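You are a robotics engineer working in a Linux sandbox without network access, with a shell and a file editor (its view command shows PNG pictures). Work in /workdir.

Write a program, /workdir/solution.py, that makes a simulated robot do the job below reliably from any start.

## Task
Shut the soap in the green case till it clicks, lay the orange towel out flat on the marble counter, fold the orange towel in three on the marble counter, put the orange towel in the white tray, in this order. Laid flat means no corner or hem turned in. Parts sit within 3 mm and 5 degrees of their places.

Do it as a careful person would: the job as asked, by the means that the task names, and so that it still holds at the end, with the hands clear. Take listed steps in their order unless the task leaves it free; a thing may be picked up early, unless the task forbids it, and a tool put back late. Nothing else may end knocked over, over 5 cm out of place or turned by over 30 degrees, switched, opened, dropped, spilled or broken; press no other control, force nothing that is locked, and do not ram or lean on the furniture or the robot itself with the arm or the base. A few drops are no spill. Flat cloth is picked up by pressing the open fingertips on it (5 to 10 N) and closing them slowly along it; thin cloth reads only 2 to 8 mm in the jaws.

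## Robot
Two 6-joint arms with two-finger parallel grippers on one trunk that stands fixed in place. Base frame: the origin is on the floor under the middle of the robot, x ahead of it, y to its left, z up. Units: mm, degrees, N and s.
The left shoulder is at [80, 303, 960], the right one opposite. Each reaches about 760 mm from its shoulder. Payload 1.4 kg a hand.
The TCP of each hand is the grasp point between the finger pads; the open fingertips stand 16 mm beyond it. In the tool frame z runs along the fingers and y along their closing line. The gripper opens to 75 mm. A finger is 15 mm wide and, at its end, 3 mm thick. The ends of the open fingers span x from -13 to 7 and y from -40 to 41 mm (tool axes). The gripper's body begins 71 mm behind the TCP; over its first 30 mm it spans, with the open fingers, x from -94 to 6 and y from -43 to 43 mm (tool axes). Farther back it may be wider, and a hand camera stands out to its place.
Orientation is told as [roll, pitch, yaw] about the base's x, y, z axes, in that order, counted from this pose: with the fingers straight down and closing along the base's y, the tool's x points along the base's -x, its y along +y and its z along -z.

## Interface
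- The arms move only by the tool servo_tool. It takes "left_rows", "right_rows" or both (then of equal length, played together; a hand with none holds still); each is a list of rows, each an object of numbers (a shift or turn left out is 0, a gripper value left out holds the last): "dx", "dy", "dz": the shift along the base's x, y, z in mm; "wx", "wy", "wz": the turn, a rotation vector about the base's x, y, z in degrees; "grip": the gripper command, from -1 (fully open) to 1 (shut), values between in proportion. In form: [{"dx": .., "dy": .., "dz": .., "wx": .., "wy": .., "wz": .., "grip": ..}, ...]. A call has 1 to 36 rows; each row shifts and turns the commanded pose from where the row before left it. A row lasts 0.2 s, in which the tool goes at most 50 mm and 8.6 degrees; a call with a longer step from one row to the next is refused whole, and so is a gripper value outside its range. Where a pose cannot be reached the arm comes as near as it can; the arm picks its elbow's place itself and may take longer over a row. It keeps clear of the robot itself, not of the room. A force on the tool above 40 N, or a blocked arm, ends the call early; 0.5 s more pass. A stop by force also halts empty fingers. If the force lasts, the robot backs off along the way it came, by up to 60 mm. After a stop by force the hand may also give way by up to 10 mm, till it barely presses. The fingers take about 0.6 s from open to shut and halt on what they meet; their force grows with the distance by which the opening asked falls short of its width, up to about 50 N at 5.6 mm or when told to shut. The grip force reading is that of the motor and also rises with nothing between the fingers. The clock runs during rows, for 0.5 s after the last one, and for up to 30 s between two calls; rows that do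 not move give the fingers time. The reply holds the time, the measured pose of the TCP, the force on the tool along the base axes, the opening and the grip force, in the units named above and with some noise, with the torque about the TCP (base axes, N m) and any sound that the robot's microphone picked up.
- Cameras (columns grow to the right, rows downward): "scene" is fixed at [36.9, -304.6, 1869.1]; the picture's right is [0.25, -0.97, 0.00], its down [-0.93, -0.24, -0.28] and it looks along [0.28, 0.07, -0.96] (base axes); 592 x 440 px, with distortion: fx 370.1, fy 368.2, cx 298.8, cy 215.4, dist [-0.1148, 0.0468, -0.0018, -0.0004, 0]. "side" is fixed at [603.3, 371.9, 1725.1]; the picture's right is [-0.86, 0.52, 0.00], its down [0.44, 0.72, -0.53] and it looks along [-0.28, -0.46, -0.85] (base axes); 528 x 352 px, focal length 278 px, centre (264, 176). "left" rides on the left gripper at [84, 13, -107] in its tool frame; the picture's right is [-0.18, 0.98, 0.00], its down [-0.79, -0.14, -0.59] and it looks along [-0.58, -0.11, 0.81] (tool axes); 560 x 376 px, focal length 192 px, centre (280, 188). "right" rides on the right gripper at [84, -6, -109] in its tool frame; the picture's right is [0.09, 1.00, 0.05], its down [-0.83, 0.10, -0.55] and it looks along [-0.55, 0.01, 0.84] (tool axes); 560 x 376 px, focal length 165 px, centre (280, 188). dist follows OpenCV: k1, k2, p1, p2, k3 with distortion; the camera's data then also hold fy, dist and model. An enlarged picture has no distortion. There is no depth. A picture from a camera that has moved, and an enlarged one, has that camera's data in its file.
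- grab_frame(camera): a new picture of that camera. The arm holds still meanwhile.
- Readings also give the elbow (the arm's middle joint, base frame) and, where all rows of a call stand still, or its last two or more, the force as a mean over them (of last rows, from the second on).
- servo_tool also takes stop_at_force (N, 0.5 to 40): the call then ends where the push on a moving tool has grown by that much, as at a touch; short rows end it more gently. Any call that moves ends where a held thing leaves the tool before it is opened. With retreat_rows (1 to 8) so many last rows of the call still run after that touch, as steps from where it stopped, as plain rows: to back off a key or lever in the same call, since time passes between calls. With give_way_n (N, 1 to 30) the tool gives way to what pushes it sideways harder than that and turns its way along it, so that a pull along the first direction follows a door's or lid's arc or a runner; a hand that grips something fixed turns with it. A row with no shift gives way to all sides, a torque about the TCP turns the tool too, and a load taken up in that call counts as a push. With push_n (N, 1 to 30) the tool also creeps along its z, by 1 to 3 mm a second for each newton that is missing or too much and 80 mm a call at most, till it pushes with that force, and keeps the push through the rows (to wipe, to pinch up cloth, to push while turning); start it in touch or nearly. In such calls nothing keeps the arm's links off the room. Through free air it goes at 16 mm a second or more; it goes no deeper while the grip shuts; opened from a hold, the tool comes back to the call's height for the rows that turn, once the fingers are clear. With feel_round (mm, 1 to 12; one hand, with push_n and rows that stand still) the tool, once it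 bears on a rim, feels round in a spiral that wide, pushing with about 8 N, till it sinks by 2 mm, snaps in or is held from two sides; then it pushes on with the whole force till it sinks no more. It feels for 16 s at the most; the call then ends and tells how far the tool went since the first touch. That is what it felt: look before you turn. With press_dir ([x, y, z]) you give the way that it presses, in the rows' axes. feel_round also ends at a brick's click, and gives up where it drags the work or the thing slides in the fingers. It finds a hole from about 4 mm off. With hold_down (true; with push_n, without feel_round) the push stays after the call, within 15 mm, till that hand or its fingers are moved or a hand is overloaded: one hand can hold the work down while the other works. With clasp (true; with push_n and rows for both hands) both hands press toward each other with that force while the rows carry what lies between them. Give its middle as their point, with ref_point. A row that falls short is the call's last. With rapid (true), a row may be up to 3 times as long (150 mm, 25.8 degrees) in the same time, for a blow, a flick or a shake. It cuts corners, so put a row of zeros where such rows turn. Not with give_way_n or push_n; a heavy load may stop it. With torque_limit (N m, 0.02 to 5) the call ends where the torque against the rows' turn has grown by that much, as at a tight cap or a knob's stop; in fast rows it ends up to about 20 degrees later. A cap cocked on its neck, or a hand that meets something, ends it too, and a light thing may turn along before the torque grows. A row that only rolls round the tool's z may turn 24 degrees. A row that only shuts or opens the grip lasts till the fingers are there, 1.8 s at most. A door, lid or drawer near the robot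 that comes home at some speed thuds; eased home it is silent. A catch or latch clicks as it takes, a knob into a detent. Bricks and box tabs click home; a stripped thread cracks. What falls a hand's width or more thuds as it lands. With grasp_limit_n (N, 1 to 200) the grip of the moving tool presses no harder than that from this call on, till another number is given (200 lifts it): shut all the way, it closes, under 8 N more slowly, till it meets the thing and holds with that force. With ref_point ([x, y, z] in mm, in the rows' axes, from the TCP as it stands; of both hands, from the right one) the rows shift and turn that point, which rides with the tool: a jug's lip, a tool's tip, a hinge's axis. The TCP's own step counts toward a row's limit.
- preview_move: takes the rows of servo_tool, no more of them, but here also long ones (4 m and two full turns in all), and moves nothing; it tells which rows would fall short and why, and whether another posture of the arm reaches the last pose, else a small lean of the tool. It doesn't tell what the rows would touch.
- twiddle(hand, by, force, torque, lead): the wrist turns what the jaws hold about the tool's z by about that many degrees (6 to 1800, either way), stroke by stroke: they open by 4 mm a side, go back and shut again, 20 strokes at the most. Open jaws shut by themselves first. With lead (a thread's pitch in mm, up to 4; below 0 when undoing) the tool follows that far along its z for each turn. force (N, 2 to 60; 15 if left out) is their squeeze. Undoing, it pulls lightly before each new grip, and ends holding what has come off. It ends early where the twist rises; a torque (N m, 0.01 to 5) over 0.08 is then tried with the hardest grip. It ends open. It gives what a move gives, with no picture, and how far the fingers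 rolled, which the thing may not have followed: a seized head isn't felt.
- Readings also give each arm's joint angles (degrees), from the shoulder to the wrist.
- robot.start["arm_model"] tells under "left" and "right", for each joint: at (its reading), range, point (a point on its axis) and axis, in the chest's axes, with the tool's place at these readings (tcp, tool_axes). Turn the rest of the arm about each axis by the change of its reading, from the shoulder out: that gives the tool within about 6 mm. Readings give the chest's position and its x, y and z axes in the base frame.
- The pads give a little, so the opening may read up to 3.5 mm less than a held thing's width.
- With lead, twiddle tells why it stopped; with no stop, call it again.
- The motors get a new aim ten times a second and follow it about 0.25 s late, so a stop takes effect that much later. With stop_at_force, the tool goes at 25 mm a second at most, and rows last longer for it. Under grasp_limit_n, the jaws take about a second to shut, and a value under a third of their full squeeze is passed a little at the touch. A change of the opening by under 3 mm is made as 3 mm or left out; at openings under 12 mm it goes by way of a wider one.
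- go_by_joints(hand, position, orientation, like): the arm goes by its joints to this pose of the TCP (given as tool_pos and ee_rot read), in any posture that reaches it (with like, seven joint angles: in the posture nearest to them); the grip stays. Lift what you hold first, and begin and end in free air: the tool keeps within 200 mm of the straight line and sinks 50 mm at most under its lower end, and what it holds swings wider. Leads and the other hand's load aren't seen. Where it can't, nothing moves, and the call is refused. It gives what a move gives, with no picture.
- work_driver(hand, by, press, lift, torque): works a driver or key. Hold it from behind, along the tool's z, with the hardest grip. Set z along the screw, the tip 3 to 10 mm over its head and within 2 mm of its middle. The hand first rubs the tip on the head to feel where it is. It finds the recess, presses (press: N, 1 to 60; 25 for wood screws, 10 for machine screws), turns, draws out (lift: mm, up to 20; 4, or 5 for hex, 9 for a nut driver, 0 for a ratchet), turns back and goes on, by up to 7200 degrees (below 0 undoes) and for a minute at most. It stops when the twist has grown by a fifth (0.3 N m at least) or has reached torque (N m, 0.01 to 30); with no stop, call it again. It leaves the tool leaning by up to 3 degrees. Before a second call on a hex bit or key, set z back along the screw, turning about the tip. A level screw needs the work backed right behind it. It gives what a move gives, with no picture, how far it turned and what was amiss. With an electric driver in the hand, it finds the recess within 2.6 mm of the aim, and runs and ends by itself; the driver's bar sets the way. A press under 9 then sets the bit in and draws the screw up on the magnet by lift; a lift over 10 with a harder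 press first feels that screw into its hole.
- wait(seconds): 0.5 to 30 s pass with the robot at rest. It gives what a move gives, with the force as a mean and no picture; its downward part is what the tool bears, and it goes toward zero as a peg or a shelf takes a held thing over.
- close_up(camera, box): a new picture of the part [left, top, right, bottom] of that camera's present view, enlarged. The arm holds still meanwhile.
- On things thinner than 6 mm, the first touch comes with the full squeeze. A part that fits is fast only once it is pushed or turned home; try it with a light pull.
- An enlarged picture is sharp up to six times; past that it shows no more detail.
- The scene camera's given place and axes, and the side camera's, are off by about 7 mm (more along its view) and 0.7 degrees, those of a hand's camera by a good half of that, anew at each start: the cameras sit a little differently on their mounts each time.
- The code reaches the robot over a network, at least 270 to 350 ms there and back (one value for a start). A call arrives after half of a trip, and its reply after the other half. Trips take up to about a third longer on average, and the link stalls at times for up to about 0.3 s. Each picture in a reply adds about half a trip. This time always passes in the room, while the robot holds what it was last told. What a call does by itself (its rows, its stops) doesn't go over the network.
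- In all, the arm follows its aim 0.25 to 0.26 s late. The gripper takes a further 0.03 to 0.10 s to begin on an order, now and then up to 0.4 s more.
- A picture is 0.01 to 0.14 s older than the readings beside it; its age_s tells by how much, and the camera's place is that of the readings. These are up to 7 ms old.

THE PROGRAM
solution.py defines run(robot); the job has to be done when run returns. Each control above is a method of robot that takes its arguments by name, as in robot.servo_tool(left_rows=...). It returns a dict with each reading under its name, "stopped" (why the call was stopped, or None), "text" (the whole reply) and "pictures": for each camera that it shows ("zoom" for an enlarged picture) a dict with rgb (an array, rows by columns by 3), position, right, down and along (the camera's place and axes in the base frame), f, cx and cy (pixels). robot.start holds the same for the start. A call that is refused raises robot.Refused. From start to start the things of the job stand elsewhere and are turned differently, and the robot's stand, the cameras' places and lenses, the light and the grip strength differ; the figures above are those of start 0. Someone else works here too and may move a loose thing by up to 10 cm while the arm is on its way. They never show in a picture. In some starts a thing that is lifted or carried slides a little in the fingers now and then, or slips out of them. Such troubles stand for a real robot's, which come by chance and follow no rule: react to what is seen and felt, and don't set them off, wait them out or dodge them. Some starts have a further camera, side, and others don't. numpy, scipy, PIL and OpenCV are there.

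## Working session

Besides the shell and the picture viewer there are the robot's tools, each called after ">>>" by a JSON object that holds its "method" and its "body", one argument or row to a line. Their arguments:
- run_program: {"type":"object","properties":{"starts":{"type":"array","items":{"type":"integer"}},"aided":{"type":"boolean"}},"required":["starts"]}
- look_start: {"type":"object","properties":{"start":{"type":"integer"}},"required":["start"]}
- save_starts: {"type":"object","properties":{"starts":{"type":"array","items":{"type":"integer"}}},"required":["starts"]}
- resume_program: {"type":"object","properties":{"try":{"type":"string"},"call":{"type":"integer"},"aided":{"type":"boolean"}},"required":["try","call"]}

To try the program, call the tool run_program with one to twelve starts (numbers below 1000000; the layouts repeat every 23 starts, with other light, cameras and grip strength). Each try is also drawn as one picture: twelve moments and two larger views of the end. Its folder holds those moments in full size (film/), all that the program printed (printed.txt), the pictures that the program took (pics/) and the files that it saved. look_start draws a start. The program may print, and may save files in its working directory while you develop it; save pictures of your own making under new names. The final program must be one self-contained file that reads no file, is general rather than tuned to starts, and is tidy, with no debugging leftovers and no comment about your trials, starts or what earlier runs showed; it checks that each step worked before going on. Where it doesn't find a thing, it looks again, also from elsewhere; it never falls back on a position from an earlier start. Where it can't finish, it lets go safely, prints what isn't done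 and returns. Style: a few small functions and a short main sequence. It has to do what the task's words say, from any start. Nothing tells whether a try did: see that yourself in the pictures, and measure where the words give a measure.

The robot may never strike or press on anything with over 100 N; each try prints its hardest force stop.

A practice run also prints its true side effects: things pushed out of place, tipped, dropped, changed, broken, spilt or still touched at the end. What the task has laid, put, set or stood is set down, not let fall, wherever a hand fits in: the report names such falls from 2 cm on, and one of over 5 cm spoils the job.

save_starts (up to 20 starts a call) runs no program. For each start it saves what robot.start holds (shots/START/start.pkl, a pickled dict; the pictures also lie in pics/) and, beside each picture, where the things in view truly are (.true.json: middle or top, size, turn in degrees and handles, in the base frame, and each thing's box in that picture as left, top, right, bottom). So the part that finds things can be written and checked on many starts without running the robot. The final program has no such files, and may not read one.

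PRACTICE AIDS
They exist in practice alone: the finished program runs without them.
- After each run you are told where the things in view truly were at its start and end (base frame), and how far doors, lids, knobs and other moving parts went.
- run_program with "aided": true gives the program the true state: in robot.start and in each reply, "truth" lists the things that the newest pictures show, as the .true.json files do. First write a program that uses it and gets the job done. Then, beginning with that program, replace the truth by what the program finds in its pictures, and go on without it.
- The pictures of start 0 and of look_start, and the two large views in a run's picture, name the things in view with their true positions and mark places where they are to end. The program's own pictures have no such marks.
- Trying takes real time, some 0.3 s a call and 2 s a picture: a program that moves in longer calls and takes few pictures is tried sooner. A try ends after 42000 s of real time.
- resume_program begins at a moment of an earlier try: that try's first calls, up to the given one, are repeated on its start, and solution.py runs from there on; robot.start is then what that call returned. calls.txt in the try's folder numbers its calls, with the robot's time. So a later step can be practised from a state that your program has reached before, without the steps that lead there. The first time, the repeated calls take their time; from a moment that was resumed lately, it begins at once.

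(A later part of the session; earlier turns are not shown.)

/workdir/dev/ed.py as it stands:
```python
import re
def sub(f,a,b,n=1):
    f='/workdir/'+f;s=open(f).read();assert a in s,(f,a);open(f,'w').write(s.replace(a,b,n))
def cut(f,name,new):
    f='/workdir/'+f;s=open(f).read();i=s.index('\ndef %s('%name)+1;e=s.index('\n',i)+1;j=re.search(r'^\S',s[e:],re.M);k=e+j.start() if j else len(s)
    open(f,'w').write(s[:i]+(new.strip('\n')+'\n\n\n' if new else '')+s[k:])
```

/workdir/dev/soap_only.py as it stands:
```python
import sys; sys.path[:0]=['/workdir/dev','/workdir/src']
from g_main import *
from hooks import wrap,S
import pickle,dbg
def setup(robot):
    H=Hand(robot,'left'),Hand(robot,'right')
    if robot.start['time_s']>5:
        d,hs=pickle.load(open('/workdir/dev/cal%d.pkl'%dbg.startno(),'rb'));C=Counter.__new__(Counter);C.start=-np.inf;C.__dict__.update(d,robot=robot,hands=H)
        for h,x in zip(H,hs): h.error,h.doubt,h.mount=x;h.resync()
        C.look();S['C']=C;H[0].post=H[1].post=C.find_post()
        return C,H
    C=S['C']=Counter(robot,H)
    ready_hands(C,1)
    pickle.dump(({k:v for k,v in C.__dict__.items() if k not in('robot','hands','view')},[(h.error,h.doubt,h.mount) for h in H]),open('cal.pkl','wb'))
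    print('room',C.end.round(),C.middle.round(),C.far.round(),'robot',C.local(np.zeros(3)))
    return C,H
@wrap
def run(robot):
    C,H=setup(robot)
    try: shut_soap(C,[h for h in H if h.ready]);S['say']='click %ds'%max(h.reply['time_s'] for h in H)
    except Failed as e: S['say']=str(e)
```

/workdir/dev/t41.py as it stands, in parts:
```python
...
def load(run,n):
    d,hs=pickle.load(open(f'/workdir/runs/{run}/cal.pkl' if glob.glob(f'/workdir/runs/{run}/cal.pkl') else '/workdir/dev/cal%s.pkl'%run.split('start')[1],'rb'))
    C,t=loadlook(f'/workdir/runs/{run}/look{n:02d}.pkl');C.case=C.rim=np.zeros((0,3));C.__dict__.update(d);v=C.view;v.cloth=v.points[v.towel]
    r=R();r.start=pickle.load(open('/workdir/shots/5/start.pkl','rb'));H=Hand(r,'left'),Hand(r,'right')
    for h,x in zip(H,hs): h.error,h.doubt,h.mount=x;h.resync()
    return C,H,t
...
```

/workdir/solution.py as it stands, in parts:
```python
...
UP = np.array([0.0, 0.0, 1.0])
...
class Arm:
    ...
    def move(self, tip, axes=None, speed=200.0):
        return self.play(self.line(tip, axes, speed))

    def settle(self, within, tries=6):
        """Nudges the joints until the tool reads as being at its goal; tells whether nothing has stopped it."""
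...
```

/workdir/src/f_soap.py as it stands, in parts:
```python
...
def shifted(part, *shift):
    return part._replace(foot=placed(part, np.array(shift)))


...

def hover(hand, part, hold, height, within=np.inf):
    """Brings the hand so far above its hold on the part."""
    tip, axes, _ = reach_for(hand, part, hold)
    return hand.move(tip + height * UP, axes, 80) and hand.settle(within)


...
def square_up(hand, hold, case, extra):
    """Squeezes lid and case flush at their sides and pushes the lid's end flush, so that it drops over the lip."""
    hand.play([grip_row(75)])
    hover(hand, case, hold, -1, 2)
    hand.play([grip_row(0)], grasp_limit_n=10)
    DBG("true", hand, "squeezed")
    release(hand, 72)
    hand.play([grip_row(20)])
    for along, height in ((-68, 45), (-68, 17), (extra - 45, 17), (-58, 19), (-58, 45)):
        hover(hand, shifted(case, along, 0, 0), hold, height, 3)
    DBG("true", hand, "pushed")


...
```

>>> {"method": "run_program", "body": {
  "starts": [187,188,189,190,191,192]
}}

```text
start 187: the program ran to its end; ended at 954 s after 477 calls; force stops 0; side effects: none; picture: runs/126_start187/film.png
truly, at the start (base frame, mm): green soap case middle [393.0, -56.0, 777.0], turned -36.0 degrees; small soap cake middle [326.0, -19.0, 779.0], turned 5.0 degrees; soap case lid middle [520.0, 1.0, 778.0], turned -63.0 degrees; orange towel middle [451.0, -612.0, 781.0], its own corners [[401.0, -529.0, 765.0], [531.0, -604.0, 765.0], [612.0, -592.0, 768.0], [363.0, -696.0, 768.0]], 32% lying open; marble counter top [392.0, -6.0, 762.0], turned -87.0 degrees; white tray top [403.0, 177.0, 766.0], turned 1.0 degrees; white tray middle [403.0, 177.0, 774.0], turned 1.0 degrees; blue face flannel middle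 [544.0, 392.0, 767.0], its own corners [[519.0, 302.0, 765.0], [519.0, 304.0, 771.0], [497.0, 470.0, 771.0], [493.0, 469.0, 765.0]], 56% lying open; comb middle [588.0, 205.0, 764.0], turned -89.0 degrees; tablet counting tray middle [551.0, -363.0, 767.0], turned -100.0 degrees; water jug middle [621.0, 551.0, 830.0], turned 23.0 degrees; electric toothbrush middle [697.0, 411.0, 875.0], turned -87.0 degrees; denture tablet middle [483.0, 657.0, 769.0], turned 3.0 degrees; medicine cup middle [567.0, -527.0, 782.0], turned 3.0 degrees; crusher lever middle [594.0, -84.0, 906.0], turned to 80.0 degrees (shut 0.0, open 80.0); top tablet drawer middle [369.0, 208.0, 580.0], slid to 43.5 (shut 0.0, open 380.0)
truly, at the end (base frame, mm): green soap case middle [399.0, -49.0, 777.0], turned -36.0 degrees; small soap cake middle [396.0, -49.0, 783.0], turned 144.0 degrees; soap case lid middle [399.0, -49.0, 790.0], turned -36.0 degrees; orange towel middle [402.0, 194.0, 775.0], its own corners [[535.0, 152.0, 776.0], [504.0, 262.0, 788.0], [272.0, 235.0, 787.0], [290.0, 133.0, 775.0]], 35% lying open; marble counter top [392.0, -6.0, 762.0], turned -87.0 degrees; white tray top [403.0, 177.0, 766.0], turned 1.0 degrees; folded glasses middle [328.0, 752.0, 783.0], turned -47.0 degrees
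truly, parts that move: crusher lever turns from 0 (shut) to 80 (open) degrees: 80 at the start, 79.3 to 80 on the way, 79.3 at the end; top tablet drawer slides from 0 (shut) to 380 (open) mm: 43.5 at the start, 43.5 to 43.5 on the way, 43.5 at the end; top hearing drawer slides from 0 (shut) to 380 (open) mm: 0 at the start, 0 to 0 on the way, 0 at the end; sunday lid turns from 0 (shut) to 115 (open) degrees: -0 at the start, -0 to -0 on the way, -0 at the end; monday lid turns from 0 (shut) to 115 (open) degrees: -0 at the start, -0 to -0 on the way, -0 at the end; tuesday lid turns from 0 (shut) to 115 (open) degrees: -0 at the start, -0 to -0 on the way, -0 at the end; wednesday lid turns from 0 (shut) to 115 (open) degrees: -0 at the start, -0 to -0 on the way, -0 at the end; water thermometer power button slides from 0 (shut) to 3 (open) mm: -0 at the start, -0 to -0 on the way, -0 at the end
Done: shutting the soap in its case
Done: laying the towel flat, folding it and putting it in the tray

start 188: the program ran to its end; ended at 1307 s after 615 calls; force stops 0; side effects: none; picture: runs/126_start188/film.png
truly, at the start (base frame, mm): green soap case middle [408.0, 133.0, 786.0], turned -2.0 degrees; small soap cake middle [289.0, 145.0, 788.0], turned -125.0 degrees; soap case lid middle [484.0, 122.0, 787.0], turned 173.0 degrees; orange towel middle [424.0, -404.0, 790.0], its own corners [[367.0, -327.0, 774.0], [504.0, -383.0, 774.0], [557.0, -383.0, 812.0], [348.0, -493.0, 774.0]], 31% lying open; marble counter top [371.0, 156.0, 771.0], turned -84.0 degrees; white tray top [374.0, 330.0, 775.0], turned 8.0 degrees; white tray middle [374.0, 330.0, 783.0], turned 8.0 degrees; blue face flannel middle [505.0, 561.0, 776.0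], its own corners [[484.0, 469.0, 774.0], [485.0, 471.0, 779.0], [455.0, 636.0, 779.0], [452.0, 635.0, 774.0]], 56% lying open; tablet counting tray middle [565.0, -189.0, 776.0], turned -69.0 degrees; comb middle [580.0, 378.0, 773.0], turned -79.0 degrees; soap board middle [402.0, 135.0, 774.0], turned -2.0 degrees; medicine cup middle [569.0, -357.0, 791.0], turned 6.0 degrees; top tablet drawer middle [382.0, 373.0, 589.0], slid to 0.0 (shut 0.0, open 380.0); tablet crusher middle [607.0, 29.0, 804.0], turned -7.0 degrees; crusher lever middle [616.0, 102.0, 915.0], turned to 80.0 degrees (shut 0.0, open 80.0); water jug middle [576.0, 722.0, 838.0], turned 26.0 degrees
truly, at the end (base frame, mm): green soap case middle [407.0, 122.0, 786.0], turned 0.0 degrees; small soap cake middle [408.0, 124.0, 792.0], turned 180.0 degrees; soap case lid middle [407.0, 122.0, 799.0], turned 0.0 degrees; orange towel middle [381.0, 347.0, 789.0], its own corners [[489.0, 432.0, 785.0], [490.0, 320.0, 786.0], [298.0, 278.0, 779.0], [269.0, 381.0, 788.0]], 30% lying open; marble counter top [371.0, 156.0, 771.0], turned -84.0 degrees; white tray top [374.0, 330.0, 775.0], turned 8.0 degrees; grey face flannel middle [439.0, -626.0, 776.0], its own corners [[545.0, -654.0, 774.0], [544.0, -653.0, 779.0], [349.0, -682.0, 779.0], [349.0, -686.0, 774.0]], 55% lying open; white tray middle [374.0, 330.0, 783.0], turned 8.0 degrees; folded glasses middle [274.0, 910.0, 791.0], turned -44.0 degrees
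truly, parts that move: top tablet drawer slides from 0 (shut) to 380 (open) mm: 0 at the start, 0 to 0 on the way, 0 at the end; crusher lever turns from 0 (shut) to 80 (open) degrees: 80 at the start, 80 to 80 on the way, 80 at the end; top hearing drawer slides from 0 (shut) to 380 (open) mm: 33.1 at the start, 33.1 to 33.1 on the way, 33.1 at the end; sunday lid turns from 0 (shut) to 115 (open) degrees: -0 at the start, -0 to -0 on the way, -0 at the end; monday lid turns from 0 (shut) to 115 (open) degrees: -0 at the start, -0 to -0 on the way, -0 at the end; tuesday lid turns from 0 (shut) to 115 (open) degrees: -0 at the start, -0 to -0 on the way, -0 at the end; wednesday lid turns from 0 (shut) to 115 (open) degrees: -0 at the start, -0 to -0 on the way, -0 at the end; hearing aid dryer start button slides from 0 (shut) to 3 (open) mm: -0 at the start, -0 to -0 on the way, -0 at the end
Done: shutting the soap in its case
Done: laying the towel flat, folding it and putting it in the tray

start 189: the program ran to its end; ended at 966 s after 484 calls; force stops 0; side effects: none; picture: runs/126_start189/film.png
truly, at the start (base frame, mm): green soap case middle [463.0, 137.0, 776.0], turned 6.0 degrees; small soap cake middle [373.0, 161.0, 778.0], turned -124.0 degrees; soap case lid middle [558.0, 140.0, 777.0], turned -164.0 degrees; orange towel middle [446.0, -393.0, 779.0], its own corners [[384.0, -315.0, 764.0], [524.0, -375.0, 764.0], [597.0, -343.0, 769.0], [364.0, -482.0, 766.0]], 33% lying open; marble counter top [483.0, 144.0, 761.0], turned -92.0 degrees; white tray top [509.0, 324.0, 765.0], turned -4.0 degrees; white tray middle [509.0, 324.0, 773.0], turned -4.0 degrees; tablet counting tray middle [615.0, -232.0, 766.0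], turned -92.0 degrees; soap board middle [478.0, 122.0, 764.0], turned -5.0 degrees
truly, at the end (base frame, mm): green soap case middle [467.0, 132.0, 776.0], turned 5.0 degrees; small soap cake middle [466.0, 132.0, 782.0], turned -176.0 degrees; soap case lid middle [467.0, 132.0, 789.0], turned -175.0 degrees; orange towel middle [487.0, 322.0, 776.0], its own corners [[598.0, 263.0, 774.0], [604.0, 369.0, 798.0], [390.0, 372.0, 788.0], [376.0, 281.0, 773.0]], 34% lying open; marble counter top [483.0, 144.0, 761.0], turned -92.0 degrees; white tray top [509.0, 324.0, 765.0], turned -4.0 degrees; grey face flannel middle [442.0, -640.0, 766.0], its own corners [[544.0, -683.0, 764.0], [543.0, -682.0, 770.0], [345.0, -684.0, 770.0], [345.0, -688.0, 764.0]], 55% lying open
truly, parts that move: top hearing drawer slides from 0 (shut) to 380 (open) mm: 0 at the start, 0 to 0 on the way, 0 at the end; crusher lever turns from 0 (shut) to 80 (open) degrees: 80 at the start, 80 to 80 on the way, 80 at the end; sunday lid turns from 0 (shut) to 115 (open) degrees: -0 at the start, -0 to -0 on the way, -0 at the end; monday lid turns from 0 (shut) to 115 (open) degrees: -0 at the start, -0 to -0 on the way, -0 at the end; tuesday lid turns from 0 (shut) to 115 (open) degrees: -0 at the start, -0 to -0 on the way, -0 at the end; wednesday lid turns from 0 (shut) to 115 (open) degrees: -0 at the start, -0 to -0 on the way, -0 at the end; thursday lid turns from 0 (shut) to 115 (open) degrees: -0 at the start, -0 to -0 on the way, -0 at the end; top tablet drawer slides from 0 (shut) to 380 (open) mm: 0 at the start, 0 to 0 on the way, 0 at the end
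Done: shutting the soap in its case
Done: laying the towel flat, folding it and putting it in the tray

start 190: the program ran to its end; ended at 825 s after 423 calls; force stops 0; side effects: none; picture: runs/126_start190/film.png
truly, at the start (base frame, mm): green soap case middle [560.0, 210.0, 788.0], turned 171.0 degrees; small soap cake middle [488.0, 199.0, 789.0], turned -1.0 degrees; soap case lid middle [681.0, 278.0, 789.0], turned -53.0 degrees; orange towel middle [570.0, -318.0, 792.0], its own corners [[541.0, -225.0, 776.0], [648.0, -325.0, 776.0], [726.0, -355.0, 779.0], [436.0, -378.0, 778.0]], 35% lying open; marble counter top [576.0, 276.0, 773.0], turned -87.0 degrees; white tray top [580.0, 450.0, 777.0], turned 5.0 degrees; white tray middle [580.0, 450.0, 786.0], turned 5.0 degrees
truly, at the end (base frame, mm): green soap case middle [522.0, 284.0, 788.0], turned 88.0 degrees; small soap cake middle [519.0, 284.0, 795.0], turned -91.0 degrees; soap case lid middle [522.0, 284.0, 801.0], turned -92.0 degrees; orange towel middle [567.0, 455.0, 787.0], its own corners [[703.0, 419.0, 790.0], [668.0, 520.0, 801.0], [446.0, 499.0, 803.0], [460.0, 390.0, 787.0]], 35% lying open; marble counter top [576.0, 276.0, 773.0], turned -87.0 degrees; white tray top [580.0, 450.0, 777.0], turned 5.0 degrees
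truly, parts that move: top hearing drawer slides from 0 (shut) to 380 (open) mm: 0 at the start, 0 to 0 on the way, 0 at the end; crusher lever turns from 0 (shut) to 80 (open) degrees: 80 at the start, 80 to 80 on the way, 80 at the end; sunday lid turns from 0 (shut) to 115 (open) degrees: -0 at the start, -0 to -0 on the way, -0 at the end; monday lid turns from 0 (shut) to 115 (open) degrees: -0 at the start, -0 to -0 on the way, -0 at the end; thursday lid turns from 0 (shut) to 115 (open) degrees: -0 at the start, -0 to -0 on the way, -0 at the end; wednesday lid turns from 0 (shut) to 115 (open) degrees: -0 at the start, -0 to -0 on the way, -0 at the end; friday lid turns from 0 (shut) to 115 (open) degrees: -0 at the start, -0 to -0 on the way, -0 at the end; top tablet drawer slides from 0 (shut) to 380 (open) mm: 0 at the start, 0 to 0 on the way, 0 at the end
Done: shutting the soap in its case
Done: laying the towel flat, folding it and putting it in the tray

start 191: the program ran to its end; ended at 1557 s after 797 calls; force stops 0; side effects: none; picture: runs/126_start191/film.png
truly, at the start (base frame, mm): green soap case middle [495.0, 183.0, 771.0], turned -5.0 degrees; small soap cake middle [404.0, 155.0, 773.0], turned 53.0 degrees; soap case lid middle [574.0, 136.0, 772.0], turned 174.0 degrees; orange towel middle [472.0, -388.0, 776.0], its own corners [[418.0, -307.0, 759.0], [550.0, -376.0, 759.0], [631.0, -362.0, 764.0], [387.0, -472.0, 760.0]], 31% lying open; marble counter top [514.0, 201.0, 756.0], turned -92.0 degrees; white tray top [533.0, 382.0, 760.0], turned -2.0 degrees; white tray middle [533.0, 382.0, 769.0], turned -2.0 degrees; soap board middle [502.0, 192.0, 759.0], turned -10.0 degrees; tablet counting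 tray middle [656.0, -174.0, 761.0], turned -89.0 degrees; medicine cup middle [624.0, -324.0, 776.0], turned 25.0 degrees; rechargeable battery middle [421.0, -67.0, 555.0], turned -118.0 degrees
truly, at the end (base frame, mm): green soap case middle [496.0, 208.0, 771.0], turned 7.0 degrees; small soap cake middle [493.0, 211.0, 778.0], turned -173.0 degrees; soap case lid middle [496.0, 208.0, 784.0], turned 7.0 degrees; orange towel middle [519.0, 376.0, 770.0], its own corners [[631.0, 440.0, 772.0], [632.0, 317.0, 780.0], [397.0, 316.0, 783.0], [397.0, 400.0, 771.0]], 35% lying open; marble counter top [514.0, 201.0, 756.0], turned -92.0 degrees; white tray top [533.0, 382.0, 760.0], turned -2.0 degrees
truly, parts that move: top hearing drawer slides from 0 (shut) to 380 (open) mm: 52.2 at the start, 52.2 to 52.2 on the way, 52.2 at the end; crusher lever turns from 0 (shut) to 80 (open) degrees: 80 at the start, 80 to 80 on the way, 80 at the end; sunday lid turns from 0 (shut) to 115 (open) degrees: -0 at the start, -0 to -0 on the way, -0 at the end; monday lid turns from 0 (shut) to 115 (open) degrees: -0 at the start, -0 to -0 on the way, -0 at the end; tuesday lid turns from 0 (shut) to 115 (open) degrees: -0 at the start, -0 to -0 on the way, -0 at the end; wednesday lid turns from 0 (shut) to 115 (open) degrees: -0 at the start, -0 to -0 on the way, -0 at the end; saturday lid turns from 0 (shut) to 115 (open) degrees: -0 at the start, -0 to -0 on the way, -0 at the end; friday lid turns from 0 (shut) to 115 (open) degrees: -0 at the start, -0 to -0 on the way, -0 at the end
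Done: shutting the soap in its case
Done: laying the towel flat, folding it and putting it in the tray

start 192: the program ran to its end; ended at 806 s after 421 calls; force stops 0; side effects: none; picture: runs/126_start192/film.png
truly, at the start (base frame, mm): green soap case middle [470.0, 203.0, 775.0], turned 16.0 degrees; small soap cake middle [368.0, 134.0, 777.0], turned -70.0 degrees; soap case lid middle [556.0, 167.0, 776.0], turned 14.0 degrees; orange towel middle [509.0, -360.0, 779.0], its own corners [[462.0, -275.0, 763.0], [588.0, -353.0, 763.0], [668.0, -367.0, 768.0], [392.0, -440.0, 764.0]], 33% lying open; marble counter top [472.0, 219.0, 760.0], turned -83.0 degrees; white tray top [465.0, 385.0, 764.0], turned 8.0 degrees; white tray middle [465.0, 385.0, 773.0], turned 8.0 degrees; soap board middle [467.0, 200.0, 763.0], turned 12.0 degrees
truly, at the end (base frame, mm): green soap case middle [474.0, 189.0, 775.0], turned 18.0 degrees; small soap cake middle [473.0, 189.0, 782.0], turned -163.0 degrees; soap case lid middle [474.0, 189.0, 788.0], turned -162.0 degrees; orange towel middle [467.0, 384.0, 774.0], its own corners [[599.0, 357.0, 775.0], [576.0, 453.0, 792.0], [343.0, 422.0, 791.0], [366.0, 311.0, 774.0]], 35% lying open; marble counter top [472.0, 219.0, 760.0], turned -83.0 degrees; white tray top [465.0, 385.0, 764.0], turned 8.0 degrees
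truly, parts that move: top hearing drawer slides from 0 (shut) to 380 (open) mm: 59.5 at the start, 59.5 to 59.5 on the way, 59.5 at the end; crusher lever turns from 0 (shut) to 80 (open) degrees: 80 at the start, 80 to 80 on the way, 80 at the end; top tablet drawer slides from 0 (shut) to 380 (open) mm: 0 at the start, 0 to 0 on the way, 0 at the end; main top cupboard door turns from 0 (shut) to 100 (open) degrees: 0 at the start, 0 to 0 on the way, 0 at the end; water thermometer power button slides from 0 (shut) to 3 (open) mm: -0 at the start, -0 to -0 on the way, -0 at the end; tuesday lid turns from 0 (shut) to 115 (open) degrees: -0 at the start, -0 to -0 on the way, -0 at the end; sunday lid turns from 0 (shut) to 115 (open) degrees: -0 at the start, -0 to -0 on the way, -0 at the end; monday lid turns from 0 (shut) to 115 (open) degrees: -0 at the start, -0 to -0 on the way, -0 at the end
Done: shutting the soap in its case
Done: laying the towel flat, folding it and putting it in the tray
```

```bash
cd /workdir/dev; python flats.py 126_start187 126_start188 126_start189 126_start190 126_start191 126_start192; python - <<'E'
import json,glob
j=json.load(open(sorted(glob.glob('/workdir/shots/0/pics/*scene*.true.json')+glob.glob('/workdir/shots/0/*scene*.true.json'))[0]))
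for t in (j if isinstance(j,list) else j.get('things',j)):
    if 'soap' in json.dumps(t) or 'goal' in json.dumps(t): print(json.dumps(t)[:300])
E
```

```text
187 16 1.060 r0.06 g4 b4 398 W239 n-13
188 19 1.048 r0.05 g8 b2 397 W239 n-13
189 14 1.006 r0.13 g7 b4 392 W230 n-5
190 8 1.045 r0.05 g4 b2 392 W243 n-18
191 17 1.036 r0.06 g4 b6 393 W239 n-11
192 10 1.025 r0.05 g6 b1 392 W241 n-12
{"name": "green soap case", "centre": [474.0, -38.0, 777.0], "size": [56.0, 84.0, 18.0], "yaw": 76.0, "tilt": 0, "foot_top_z": [768.0, 786.0], "box": [237, 153, 263, 180]}
{"name": "small soap cake", "centre": [371.0, -26.0, 779.0], "size": [36.0, 62.0, 22.0], "yaw": 22.0, "tilt": 0, "foot_top_z": [768.0, 790.0], "box": [226, 187, 247, 201]}
{"name": "soap case lid", "centre": [587.0, -108.0, 776.0], "size": [56.0, 84.0, 20.0], "yaw": 137.0, "tilt": 6, "foot_top_z": [762.0, 790.0], "box": [268, 127, 294, 154]}
{"name": "soap board", "centre": [484.0, -44.0, 765.0], "size": [240.0, 110.0, 6.0], "yaw": -3.0, "tilt": 0, "foot_top_z": [762.0, 768.0], "box": [224, 129, 277, 204]}
```

View /workdir/v/a.png

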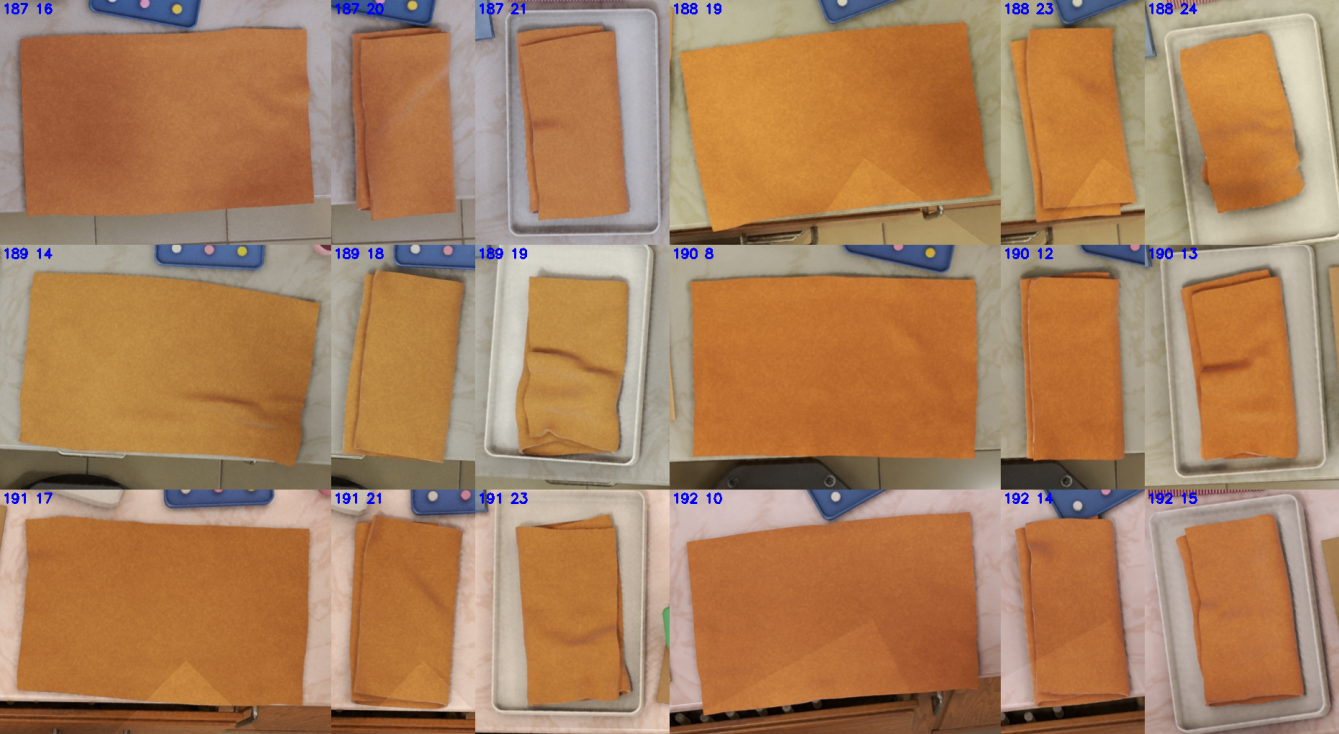

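```bash
cd /workdir; python - <<'E'
import glob,re,numpy as np
np.set_printoptions(precision=1,suppress=True,linewidth=200)
rows=[]
for f in sorted(glob.glob('runs/*/log.txt')):
    st=[];
    for l in open(f):
        m=re.search(r'cake \[([^\]]*)\]',l)
        if not m: continue
        v=np.array(m.group(1).split(),float)[:2]
        k='snap' if 'snap' in l else 'pushed' if 'pushed' in l else 'squeezed' if 'squeezed' in l else 'lidfree' if 'free' in l and 'lid [' in l else 'free' if 'free' in l else 'liddown' if 'lid [' in l and 'down' in l else 'other'
        c=re.search(r'case \(\[([^\]]*)\]',l);c=np.array(c.group(1).split(','),float)[:2] if c else None
        st.append((k,v,c,l))
        if k=='snap':
            d={}
            for kk,vv,cc,_ in st: d[kk]=vv,cc
            if all(x in d for x in('free','liddown','squeezed','pushed')):
                push=np.linalg.norm(d['pushed'][1]-d['squeezed'][1]) if d['pushed'][1] is not None and d['squeezed'][1] is not None else -1
                r=np.r_[d['free'][0],d['liddown'][0],d['squeezed'][0],d['pushed'][0],v,push];rows.append(r);print(f[5:-8],r[:2],r[2:4],r[4:6],r[6:8],r[8:10],round(push),l.split()[0])
            break
R=np.array(rows);print(len(R));print(R.mean(0));print(R.std(0));D=R[:,2:10]-R[:,:8];print(D.mean(0),D.std(0))
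E
```

```text
096_start155 [1. 0.] [2. 0.] [2. 0.] [2.  0.1] [2.  0.1] 15 18
096_start158 [ 0.9 -0.4] [ 0.9 -0.4] [ 0.9 -0.4] [-0.9  0.4] [2.9 2.1] 12 18
101_start158 [ 0.9 -0.4] [ 0.9 -0.4] [ 0.9 -0.4] [1.3 0.6] [ 0.9 -0.4] 9 24
101_start159 [0.1 1. ] [0.1 1. ] [0.1 2. ] [-1.9  1.1] [-0.9  1.1] 7 24
101_start161 [-0. -0.] [-0.2  1. ] [-0. -0.] [-1.  -0.2] [-1.2  0.7] 8 24
101_start162 [ 2.  -0.2] [ 2.  -0.2] [ 2.  -0.2] [ 1.  -0.1] [ 2.  -0.2] 16 24
101_start163 [0.5 0.8] [1.4 0.3] [1.4 0.3] [0. 0.] [0.5 0.8] 5 24
101_start164 [ 0.6 -0.8] [ 1.1 -1.6] [ 0.6 -0.8] [-0.2 -1.4] [-0.2 -1.4] 8 24
119_start1019 [ 0.1 -1. ] [ 1.2 -1.9] [ 0.3 -3. ] [-0.7 -3.1] [-0.7 -3.1] 13 24
120_start1019 [1.  0.1] [1.  0.1] [2.  0.1] [-0.1  1. ] [-0.1  1. ] 10 24
120_start180 [ 1.8 -1.3] [ 1.8 -1.3] [ 2.  -0.3] [-3.   0.4] [-3.   0.4] 9 24
125_start181 [ 1.1 -0.9] [ 1.1 -0.9] [ 1.1 -0.9] [ 1.1 -0.9] [ 0.1 -1. ] 7 24
125_start182 [1. 1.] [1. 1.] [0.1 2. ] [-1.9  1.1] [-1.9  1.1] 12 24
13
[ 0.8 -0.2  1.1 -0.3  1.  -0.1 -0.3 -0.1  0.   0.1 10.1]
[0.6 0.7 0.6 0.9 0.8 1.2 1.4 1.1 1.6 1.3 3.1]
[ 0.3 -0.1 -0.1  0.1 -1.4  0.   0.4  0.2] [0.4 0.4 0.5 0.7 1.3 0.6 1.1 0.6]
```

```bash
cd /workdir/dev; python - <<'E'
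from ed import *
import os; os.chdir('/workdir')
sub('src/f_soap.py',"def hover(hand, part, hold, height, within=np.inf):","def hover(hand, part, hold, height, within=np.inf, speed=80):")
sub('src/f_soap.py',"return hand.move(tip + height * UP, axes, 80) and hand.settle(within)","return hand.move(tip + height * UP, axes, speed) and hand.settle(within)")
sub('src/f_soap.py',"""    for along, height in ((-68, 45), (-68, 17), (extra - 45, 17), (-58, 19), (-58, 45)):
        hover(hand, shifted(case, along, 0, 0), hold, height, 3)
""","""    for along, height, speed in ((-68, 45, 80), (-68, 17, 80), (extra - 45, 17, 22), (-58, 19, 80), (-58, 45, 80)):
        hover(hand, shifted(case, along, 0, 0), hold, height, 3, speed)
""")
E
cp soap_only.py ../solution.py; diff ../src/f_soap.py ../src_bak13/f_soap.py
```

```text
190c190
< def hover(hand, part, hold, height, within=np.inf, speed=80):
---
> def hover(hand, part, hold, height, within=np.inf):
193c193
<     return hand.move(tip + height * UP, axes, speed) and hand.settle(within)
---
>     return hand.move(tip + height * UP, axes, 80) and hand.settle(within)
283,284c283,284
<     for along, height, speed in ((-68, 45, 80), (-68, 17, 80), (extra - 45, 17, 22), (-58, 19, 80), (-58, 45, 80)):
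<         hover(hand, shifted(case, along, 0, 0), hold, height, 3, speed)
---
>     for along, height in ((-68, 45), (-68, 17), (extra - 45, 17), (-58, 19), (-58, 45)):
>         hover(hand, shifted(case, along, 0, 0), hold, height, 3)
```

>>> {"method": "run_program", "body": {
  "starts": [187,188,190,192],
  "aided": true
}}

```text
start 187: the program ran to its end; ended at 4256 s after 1088 calls; force stops 0; side effects: crusher was pushed out of place; picture: runs/127_start187/film.png
truly, at the start (base frame, mm): green soap case middle [393.0, -56.0, 777.0], turned -36.0 degrees; small soap cake middle [326.0, -19.0, 779.0], turned 5.0 degrees; soap case lid middle [520.0, 1.0, 778.0], turned -63.0 degrees; orange towel middle [451.0, -612.0, 781.0], its own corners [[401.0, -529.0, 765.0], [531.0, -604.0, 765.0], [612.0, -592.0, 768.0], [363.0, -696.0, 768.0]], 32% lying open; marble counter top [392.0, -6.0, 762.0], turned -87.0 degrees; white tray top [403.0, 177.0, 766.0], turned 1.0 degrees; white tray middle [403.0, 177.0, 774.0], turned 1.0 degrees; blue face flannel middle [544.0, 392.0, 767.0], its own corners [[519.0, 302.0, 765.0], [519.0, 304.0, 771.0], [497.0, 470.0, 771.0], [493.0, 469.0, 765.0]], 56% lying open; comb middle [588.0, 205.0, 764.0], turned -89.0 degrees; tablet counting tray middle [551.0, -363.0, 767.0], turned -100.0 degrees; water jug middle [621.0, 551.0, 830.0], turned 23.0 degrees; electric toothbrush middle [697.0, 411.0, 875.0], turned -87.0 degrees; denture tablet middle [483.0, 657.0, 769.0], turned 3.0 degrees; medicine cup middle [567.0, -527.0, 782.0], turned 3.0 degrees; crusher lever middle [594.0, -84.0, 906.0], turned to 80.0 degrees (shut 0.0, open 80.0); top tablet drawer middle [369.0, 208.0,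 580.0], slid to 43.5 (shut 0.0, open 380.0)
truly, at the end (base frame, mm): green soap case middle [378.0, -43.0, 777.0], turned -33.0 degrees; small soap cake middle [380.0, -43.0, 783.0], turned 148.0 degrees; soap case lid middle [532.0, 55.0, 776.0], turned -91.0 degrees; orange towel middle [451.0, -612.0, 781.0], its own corners [[401.0, -529.0, 765.0], [531.0, -604.0, 765.0], [612.0, -592.0, 768.0], [363.0, -696.0, 768.0]], 32% lying open; marble counter top [392.0, -6.0, 762.0], turned -87.0 degrees; white tray top [403.0, 183.0, 766.0], turned 3.0 degrees; crusher lever middle [625.0, -14.0, 907.0], turned to 80.0 degrees (shut 0.0, open 80.0); tablet crusher middle [547.0, -12.0, 800.0], turned -92.0 degrees; comb middle [588.0, 205.0, 764.0], turned -89.0 degrees; toothbrush middle [682.0, 168.0, 770.0], turned -126.0 degrees; soap board middle [402.0, -19.0, 765.0], turned 0.0 degrees; white tray middle [403.0, 183.0, 774.0], turned 3.0 degrees; right hearing aid middle [699.0, -4.0, 771.0], turned -115.0 degrees; left hearing aid middle [719.0, 37.0, 771.0], turned -115.0 degrees; hearing aid dish middle [709.0, 17.0, 769.0], turned -115.0 degrees; rechargeable battery middle [707.0, -82.0, 787.0], turned -24.0 degrees
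truly, parts that move: crusher lever turns from 0 (shut) to 80 (open) degrees: 80 at the start, 80 to 80 on the way, 80 at the end; top tablet drawer slides from 0 (shut) to 380 (open) mm: 43.5 at the start, 43.5 to 43.5 on the way, 43.5 at the end; top hearing drawer slides from 0 (shut) to 380 (open) mm: 0 at the start, 0 to 0 on the way, 0 at the end; sunday lid turns from 0 (shut) to 115 (open) degrees: -0 at the start, -0 to -0 on the way, -0 at the end; monday lid turns from 0 (shut) to 115 (open) degrees: -0 at the start, -0 to -0 on the way, -0 at the end; tuesday lid turns from 0 (shut) to 115 (open) degrees: -0 at the start, -0 to -0 on the way, -0 at the end; wednesday lid turns from 0 (shut) to 115 (open) degrees: -0 at the start, -0 to -0 on the way, -0 at the end
None the lid does not click shut

start 188: the program ran to its end; ended at 210 s after 131 calls; force stops 0; side effects: none; picture: runs/127_start188/film.png
truly, at the start (base frame, mm): green soap case middle [408.0, 133.0, 786.0], turned -2.0 degrees; small soap cake middle [289.0, 145.0, 788.0], turned -125.0 degrees; soap case lid middle [484.0, 122.0, 787.0], turned 173.0 degrees; orange towel middle [424.0, -404.0, 790.0], its own corners [[367.0, -327.0, 774.0], [504.0, -383.0, 774.0], [557.0, -383.0, 812.0], [348.0, -493.0, 774.0]], 31% lying open; marble counter top [371.0, 156.0, 771.0], turned -84.0 degrees; white tray top [374.0, 330.0, 775.0], turned 8.0 degrees; white tray middle [374.0, 330.0, 783.0], turned 8.0 degrees; blue face flannel middle [505.0, 561.0, 776.0], its own corners [[484.0, 469.0, 774.0], [485.0, 471.0, 779.0], [455.0, 636.0, 779.0], [452.0, 635.0, 774.0]], 56% lying open; tablet counting tray middle [565.0, -189.0, 776.0], turned -69.0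 degrees; comb middle [580.0, 378.0, 773.0], turned -79.0 degrees; soap board middle [402.0, 135.0, 774.0], turned -2.0 degrees; medicine cup middle [569.0, -357.0, 791.0], turned 6.0 degrees; top tablet drawer middle [382.0, 373.0, 589.0], slid to 0.0 (shut 0.0, open 380.0); tablet crusher middle [607.0, 29.0, 804.0], turned -7.0 degrees; crusher lever middle [616.0, 102.0, 915.0], turned to 80.0 degrees (shut 0.0, open 80.0); water jug middle [576.0, 722.0, 838.0], turned 26.0 degrees
truly, at the end (base frame, mm): green soap case middle [409.0, 142.0, 786.0], turned -2.0 degrees; small soap cake middle [411.0, 140.0, 792.0], turned -3.0 degrees; soap case lid middle [409.0, 142.0, 799.0], turned 178.0 degrees; orange towel middle [424.0, -404.0, 790.0], its own corners [[367.0, -327.0, 774.0], [504.0, -383.0, 774.0], [557.0, -383.0, 812.0], [348.0, -493.0, 774.0]], 31% lying open; marble counter top [371.0, 156.0, 771.0], turned -84.0 degrees; white tray top [374.0, 330.0, 775.0], turned 8.0 degrees; soap board middle [402.0, 135.0, 774.0], turned -2.0 degrees; crusher lever middle [616.0, 102.0, 915.0], turned to 80.0 degrees (shut 0.0, open 80.0); white tray middle [374.0, 330.0, 783.0], turned 8.0 degrees; tablet crusher middle [607.0, 29.0, 804.0], turned -7.0 degrees; right hearing aid middle [626.0, 194.0, 780.0], turned -81.0 degrees; hearing aid dish middle [622.0, 218.0, 778.0], turned -81.0 degrees; left hearing aid middle [619.0, 240.0, 780.0], turned -81.0 degrees; comb middle [580.0, 378.0, 773.0], turned -79.0 degrees; rechargeable battery middle [727.0, 127.0, 796.0], turned -21.0 degrees; hearing aid dryer start button middle [747.0, 184.0, 829.0], slid to -0.0 (shut 0.0, open 3.0)
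truly, parts that move: top tablet drawer slides from 0 (shut) to 380 (open) mm: 0 at the start, 0 to 0 on the way, 0 at the end; crusher lever turns from 0 (shut) to 80 (open) degrees: 80 at the start, 80 to 80 on the way, 80 at the end; top hearing drawer slides from 0 (shut) to 380 (open) mm: 33.1 at the start, 33.1 to 33.1 on the way, 33.1 at the end; sunday lid turns from 0 (shut) to 115 (open) degrees: -0 at the start, -0 to -0 on the way, -0 at the end; monday lid turns from 0 (shut) to 115 (open) degrees: -0 at the start, -0 to -0 on the way, -0 at the end; tuesday lid turns from 0 (shut) to 115 (open) degrees: -0 at the start, -0 to -0 on the way, -0 at the end; wednesday lid turns from 0 (shut) to 115 (open) degrees: -0 at the start, -0 to -0 on the way, -0 at the end; hearing aid dryer start button slides from 0 (shut) to 3 (open) mm: -0 at the start, -0 to -0 on the way, -0 at the end
None click 209s

start 190: the program ran to its end; ended at 529 s after 340 calls; force stops 0; side effects: none; picture: runs/127_start190/film.png
truly, at the start (base frame, mm): green soap case middle [560.0, 210.0, 788.0], turned 171.0 degrees; small soap cake middle [488.0, 199.0, 789.0], turned -1.0 degrees; soap case lid middle [681.0, 278.0, 789.0], turned -53.0 degrees; orange towel middle [570.0, -318.0, 792.0], its own corners [[541.0, -225.0, 776.0], [648.0, -325.0, 776.0], [726.0, -355.0, 779.0], [436.0, -378.0, 778.0]], 35% lying open; marble counter top [576.0, 276.0, 773.0], turned -87.0 degrees; white tray top [580.0, 450.0, 777.0], turned 5.0 degrees; white tray middle [580.0, 450.0, 786.0], turned 5.0 degrees
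truly, at the end (base frame, mm): green soap case middle [520.0, 279.0, 788.0], turned 88.0 degrees; small soap cake middle [521.0, 280.0, 795.0], turned 88.0 degrees; soap case lid middle [520.0, 279.0, 801.0], turned -92.0 degrees; orange towel middle [570.0, -318.0, 792.0], its own corners [[541.0, -225.0, 776.0], [648.0, -325.0, 776.0], [726.0, -355.0, 779.0], [436.0, -378.0, 778.0]], 35% lying open; marble counter top [576.0, 276.0, 773.0], turned -87.0 degrees; white tray top [580.0, 450.0, 777.0], turned 5.0 degrees; soap board middle [592.0, 272.0, 776.0], turned 6.0 degrees; white tray middle [580.0, 450.0, 786.0], turned 5.0 degrees; crusher lever middle [817.0, 194.0, 917.0], turned to 80.0 degrees (shut 0.0, open 80.0); tablet crusher middle [799.0, 123.0, 806.0], turned -15.0 degrees; comb middle [776.0, 472.0, 776.0], turned -86.0 degrees; right hearing aid middle [867.0, 305.0, 782.0], turned -136.0 degrees; top hearing drawer middle [617.0, 62.0, 591.0], slid to 0.0 (shut 0.0, open 380.0); hearing aid dish middle [884.0, 321.0, 780.0], turned -136.0 degrees; left hearing aid middle [900.0, 337.0, 782.0], turned -136.0 degrees; rechargeable battery middle [906.0, 248.0, 798.0], turned 38.0 degrees
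truly, parts that move: top hearing drawer slides from 0 (shut) to 380 (open) mm: 0 at the start, 0 to 0 on the way, 0 at the end; crusher lever turns from 0 (shut) to 80 (open) degrees: 80 at the start, 80 to 80 on the way, 80 at the end; sunday lid turns from 0 (shut) to 115 (open) degrees: -0 at the start, -0 to -0 on the way, -0 at the end; monday lid turns from 0 (shut) to 115 (open) degrees: -0 at the start, -0 to -0 on the way, -0 at the end; thursday lid turns from 0 (shut) to 115 (open) degrees: -0 at the start, -0 to -0 on the way, -0 at the end; wednesday lid turns from 0 (shut) to 115 (open) degrees: -0 at the start, -0 to -0 on the way, -0 at the end; friday lid turns from 0 (shut) to 115 (open) degrees: -0 at the start, -0 to -0 on the way, -0 at the end; top tablet drawer slides from 0 (shut) to 380 (open) mm: 0 at the start, 0 to 0 on the way, 0 at the end
None click 528s

start 192: the program ran to its end; ended at 284 s after 176 calls; force stops 0; side effects: none; picture: runs/127_start192/film.png
truly, at the start (base frame, mm): green soap case middle [470.0, 203.0, 775.0], turned 16.0 degrees; small soap cake middle [368.0, 134.0, 777.0], turned -70.0 degrees; soap case lid middle [556.0, 167.0, 776.0], turned 14.0 degrees; orange towel middle [509.0, -360.0, 779.0], its own corners [[462.0, -275.0, 763.0], [588.0, -353.0, 763.0], [668.0, -367.0, 768.0], [392.0, -440.0, 764.0]], 33% lying open; marble counter top [472.0, 219.0, 760.0], turned -83.0 degrees; white tray top [465.0, 385.0, 764.0], turned 8.0 degrees; white tray middle [465.0, 385.0, 773.0], turned 8.0 degrees; soap board middle [467.0, 200.0, 763.0], turned 12.0 degrees
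truly, at the end (base frame, mm): green soap case middle [473.0, 192.0, 775.0], turned 19.0 degrees; small soap cake middle [474.0, 192.0, 782.0], turned -161.0 degrees; soap case lid middle [473.0, 192.0, 788.0], turned -161.0 degrees; orange towel middle [509.0, -360.0, 779.0], its own corners [[462.0, -275.0, 763.0], [588.0, -353.0, 763.0], [668.0, -367.0, 768.0], [392.0, -440.0, 764.0]], 33% lying open; marble counter top [472.0, 219.0, 760.0], turned -83.0 degrees; white tray top [465.0, 385.0, 764.0], turned 8.0 degrees; soap board middle [467.0, 200.0, 763.0], turned 12.0 degrees; crusher lever middle [673.0, 163.0, 904.0], turned to 80.0 degrees (shut 0.0, open 80.0); white tray middle [465.0, 385.0, 773.0], turned 8.0 degrees; tablet crusher middle [689.0, 92.0, 793.0], turned 13.0 degrees; right hearing aid middle [724.0, 266.0, 769.0], turned -74.0 degrees; hearing aid dish middle [718.0, 289.0, 767.0], turned -74.0 degrees; left hearing aid middle [711.0, 310.0, 769.0], turned -74.0 degrees; comb middle [655.0, 442.0, 763.0], turned -85.0 degrees; rechargeable battery middle [792.0, 206.0, 785.0], turned -3.0 degrees; rechargeable battery middle [344.0, 155.0, 559.0], turned -156.0 degrees
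truly, parts that move: top hearing drawer slides from 0 (shut) to 380 (open) mm: 59.5 at the start, 59.5 to 59.5 on the way, 59.5 at the end; sunday lid turns from 0 (shut) to 115 (open) degrees: -0 at the start, -0 to -0 on the way, -0 at the end; crusher lever turns from 0 (shut) to 80 (open) degrees: 80 at the start, 80 to 80 on the way, 80 at the end; top tablet drawer slides from 0 (shut) to 380 (open) mm: 0 at the start, 0 to 0 on the way, 0 at the end
None click 283s
```

```bash
cd /workdir; cp build_126.py solution.py; for s in 187 188 190 192; do echo == $s; grep -E "free|squeezed|pushed|snap|^ +(18|24|30) |down +lid" runs/127_start$s/log.txt | sed 's/.*;  */ /' | cut -c1-150; done
```

```text
== 187
   free  cake [2.6 3.2 6. ] 0.0 0 
   free  cake [ 1.1 -1.7  6. ] 1.0 0 
 free  cake [ 1.1 -1.7  6. ] 1.0 0 
 free  cake [ 1.1 -1.7  6. ] 1.0 0 
 free  cake [ 1.1 -1.7  6. ] 1.0 0 
 free  cake [ 1.1 -1.7  6. ] 1.0 0 
 free  cake [ 1.1 -1.7  6. ] 1.0 0 
 free  cake [ 1.1 -1.7  6. ] 1.0 0 
 free  cake [ 1.1 -1.7  6. ] 1.0 0 
 free  cake [ 1.1 -1.7  6. ] 1.0 0 
 free  cake [ 1.1 -1.7  6. ] 1.0 0 
 free  cake [ 1.1 -1.7  6. ] 1.0 0 
 free  cake [ 1.1 -1.7  6. ] 1.0 0 
 free  cake [ 1.1 -1.7  6. ] 1.0 0 
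 free  cake [ 1.1 -1.7  6. ] 1.0 0 
 free  cake [ 1.1 -1.7  6. ] 1.0 0 
 free  cake [ 1.1 -1.7  6. ] 1.0 0 
 free  cake [ 1.1 -1.7  6. ] 1.0 0 
 free  cake [ 1.1 -1.7  6. ] 1.0 0 
 free  cake [ 1.1 -1.7  6. ] 1.0 0 
 free  cake [ 1.1 -1.7  6. ] 1.0 0 
 free  cake [ 1.1 -1.7  6. ] 1.0 0 
 free  cake [ 1.1 -1.7  6. ] 1.0 0 
 free  cake [ 1.1 -1.7  6. ] 1.0 0 
 free  cake [ 1.1 -1.7  6. ] 1.0 0 
 free  cake [ 1.1 -1.7  6. ] 1.0 0 
 free  cake [ 1.1 -1.7  6. ] 1.0 0 
 free  cake [ 1.1 -1.7  6. ] 1.0 0 
 free  cake [ 1.1 -1.7  6. ] 1.0 0 
 free  cake [ 1.1 -1.7  6. ] 1.0 0 
 free  cake [ 1.1 -1.7  6. ] 1.0 0 
 free  cake [ 1.1 -1.7  6. ] 1.0 0 
 free  cake [ 1.1 -1.7  6. ] 1.0 0 
 free  cake [ 1.1 -1.7  6. ] 1.0 0 
 free  cake [ 1.1 -1.7  6. ] 1.0 0 
 free  cake [ 1.1 -1.7  6. ] 1.0 0 
 free  cake [ 1.1 -1.7  6. ] 1.0 0 
 free  cake [ 1.1 -1.7  6. ] 1.0 0 
 free  cake [ 1.1 -1.7  6. ] 1.0 0 
 free  cake [ 1.1 -1.7  6. ] 1.0 0 
 free  cake [ 1.1 -1.7  6. ] 1.0 0 
 free  cake [ 1.1 -1.7  6. ] 1.0 0 
 free  cake [ 1.1 -1.7  6. ] 1.0 0 
 free  cake [ 1.1 -1.7  6. ] 1.0 0 
 free  cake [ 1.1 -1.7  6. ] 1.0 0 
== 188
   free  cake [ 1. -1.  6.] -1.0 0 
 down   lid [ 0.  0. 47.] -1.0 1 cake [ 1. -1.  6.] -1.0 0 case ([408.0, 133.0, 786.0], -2.0, 0)
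 down   lid [ 1.  1. 24.] 1.0 1 cake [ 1. -1.  6.] -1.0 0 case ([408.0, 133.0, 786.0], -2.0, 0)
   down   lid [-2.  -0.1 19. ] 0.0 1 cake [ 1. -1.  6.] -1.0 0 case ([408.0, 132.0, 786.0], -2.0, 0)
   squeezed   lid [-3.  -0.1 17. ] 0.0 5 cake [ 1. -1.  6.] -1.0 0 case ([408.0, 132.0, 786.0], -1.0, 0)
   free   lid [-3.  -0.1 16. ] 0.0 4 cake [ 1. -1.  6.] -1.0 0 
   pushed   lid [ 1. -1. 14.] 0.0 0 cake [-1.9 -2.1  6. ] -1.0 0 case ([409.0, 142.0, 786.0], -2.0, 0)
   24 {'heard': 'snap'}  lid [ 0.  0. 13.] 0.0 0 cake [-1.9 -2.1  6. ] -1.0 0 case ([409.0, 142.0, 786.0], -2.0, 0)
== 190
   free  cake [ 1.5 -2.8  7. ] 0.0 0 
   free  cake [ 2.4 -2.7  7. ] 1.0 0 
   free  cake [-0.1  1.   7. ] -1.0 0 
 free  cake [-0.  1.  7.] -1.0 0 
 down   lid [-2.  2. 55.] 2.0 0 cake [-0.  1.  7.] -1.0 0 case ([509.0, 281.0, 788.0], 89.0, 0)
 down   lid [ 0. -1. 30.] 0.0 0 cake [-0.  1.  7.] -1.0 0 case ([509.0, 281.0, 788.0], 89.0, 0)
   down   lid [-4.  -1.1 21. ] 0.0 0 cake [-0.  1.  7.] -1.0 0 case ([509.0, 281.0, 788.0], 89.0, 0)
   squeezed   lid [-5.  -0.1 16. ] 0.0 5 cake [-0.  1.  7.] -1.0 0 case ([509.0, 279.0, 788.0], 89.0, 0)
   free   lid [-5.  -0.1 16. ] 0.0 5 cake [-0.  1.  7.] -1.0 0 
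   pushed   lid [ 1.  0. 14.] 0.0 0 cake [2.  1.1 7. ] 0.0 0 case ([516.0, 279.0, 788.0], 88.0, 0)
   24 {'heard': 'snap'}  lid [-0. -0. 13.] 0.0 0 cake [1. 1. 7.] 0.0 0 case ([520.0, 279.0, 788.0], 88.0, 0)
== 192
   free  cake [-0.7  1.2  7. ] 2.0 0 
   free  cake [-0. -0.  7.] 0.0 0 
 down   lid [-5.1  0.6 50. ] 1.0 3 cake [-0. -0.  7.] 0.0 0 case ([470.0, 203.0, 775.0], 18.0, 0)
 down   lid [-2.2 -0.3 25. ] 0.0 3 cake [-0. -0.  7.] 0.0 0 case ([470.0, 203.0, 775.0], 18.0, 0)
   down   lid [-8.2  0.6 18. ] 0.0 2 cake [-0. -0.  7.] 1.0 0 case ([470.0, 204.0, 775.0], 18.0, 0)
   squeezed   lid [-7.6 -0.6 16. ] 0.0 5 cake [0.3 0.9 7. ] 0.0 0 case ([468.0, 204.0, 775.0], 19.0, 0)
   free   lid [-7.6 -0.6 16. ] 0.0 5 cake [0.3 0.9 7. ] 0.0 0 
   pushed   lid [-0. -0. 15.] 0.0 0 cake [1.3 0.6 7. ] 0.0 0 case ([473.0, 192.0, 775.0], 19.0, 0)
   24 {'heard': 'snap'}  lid [-0. -0. 13.] 0.0 0 cake [0.3 0.9 7. ] 0.0 0 case ([473.0, 192.0, 775.0], 19.0, 0)
```

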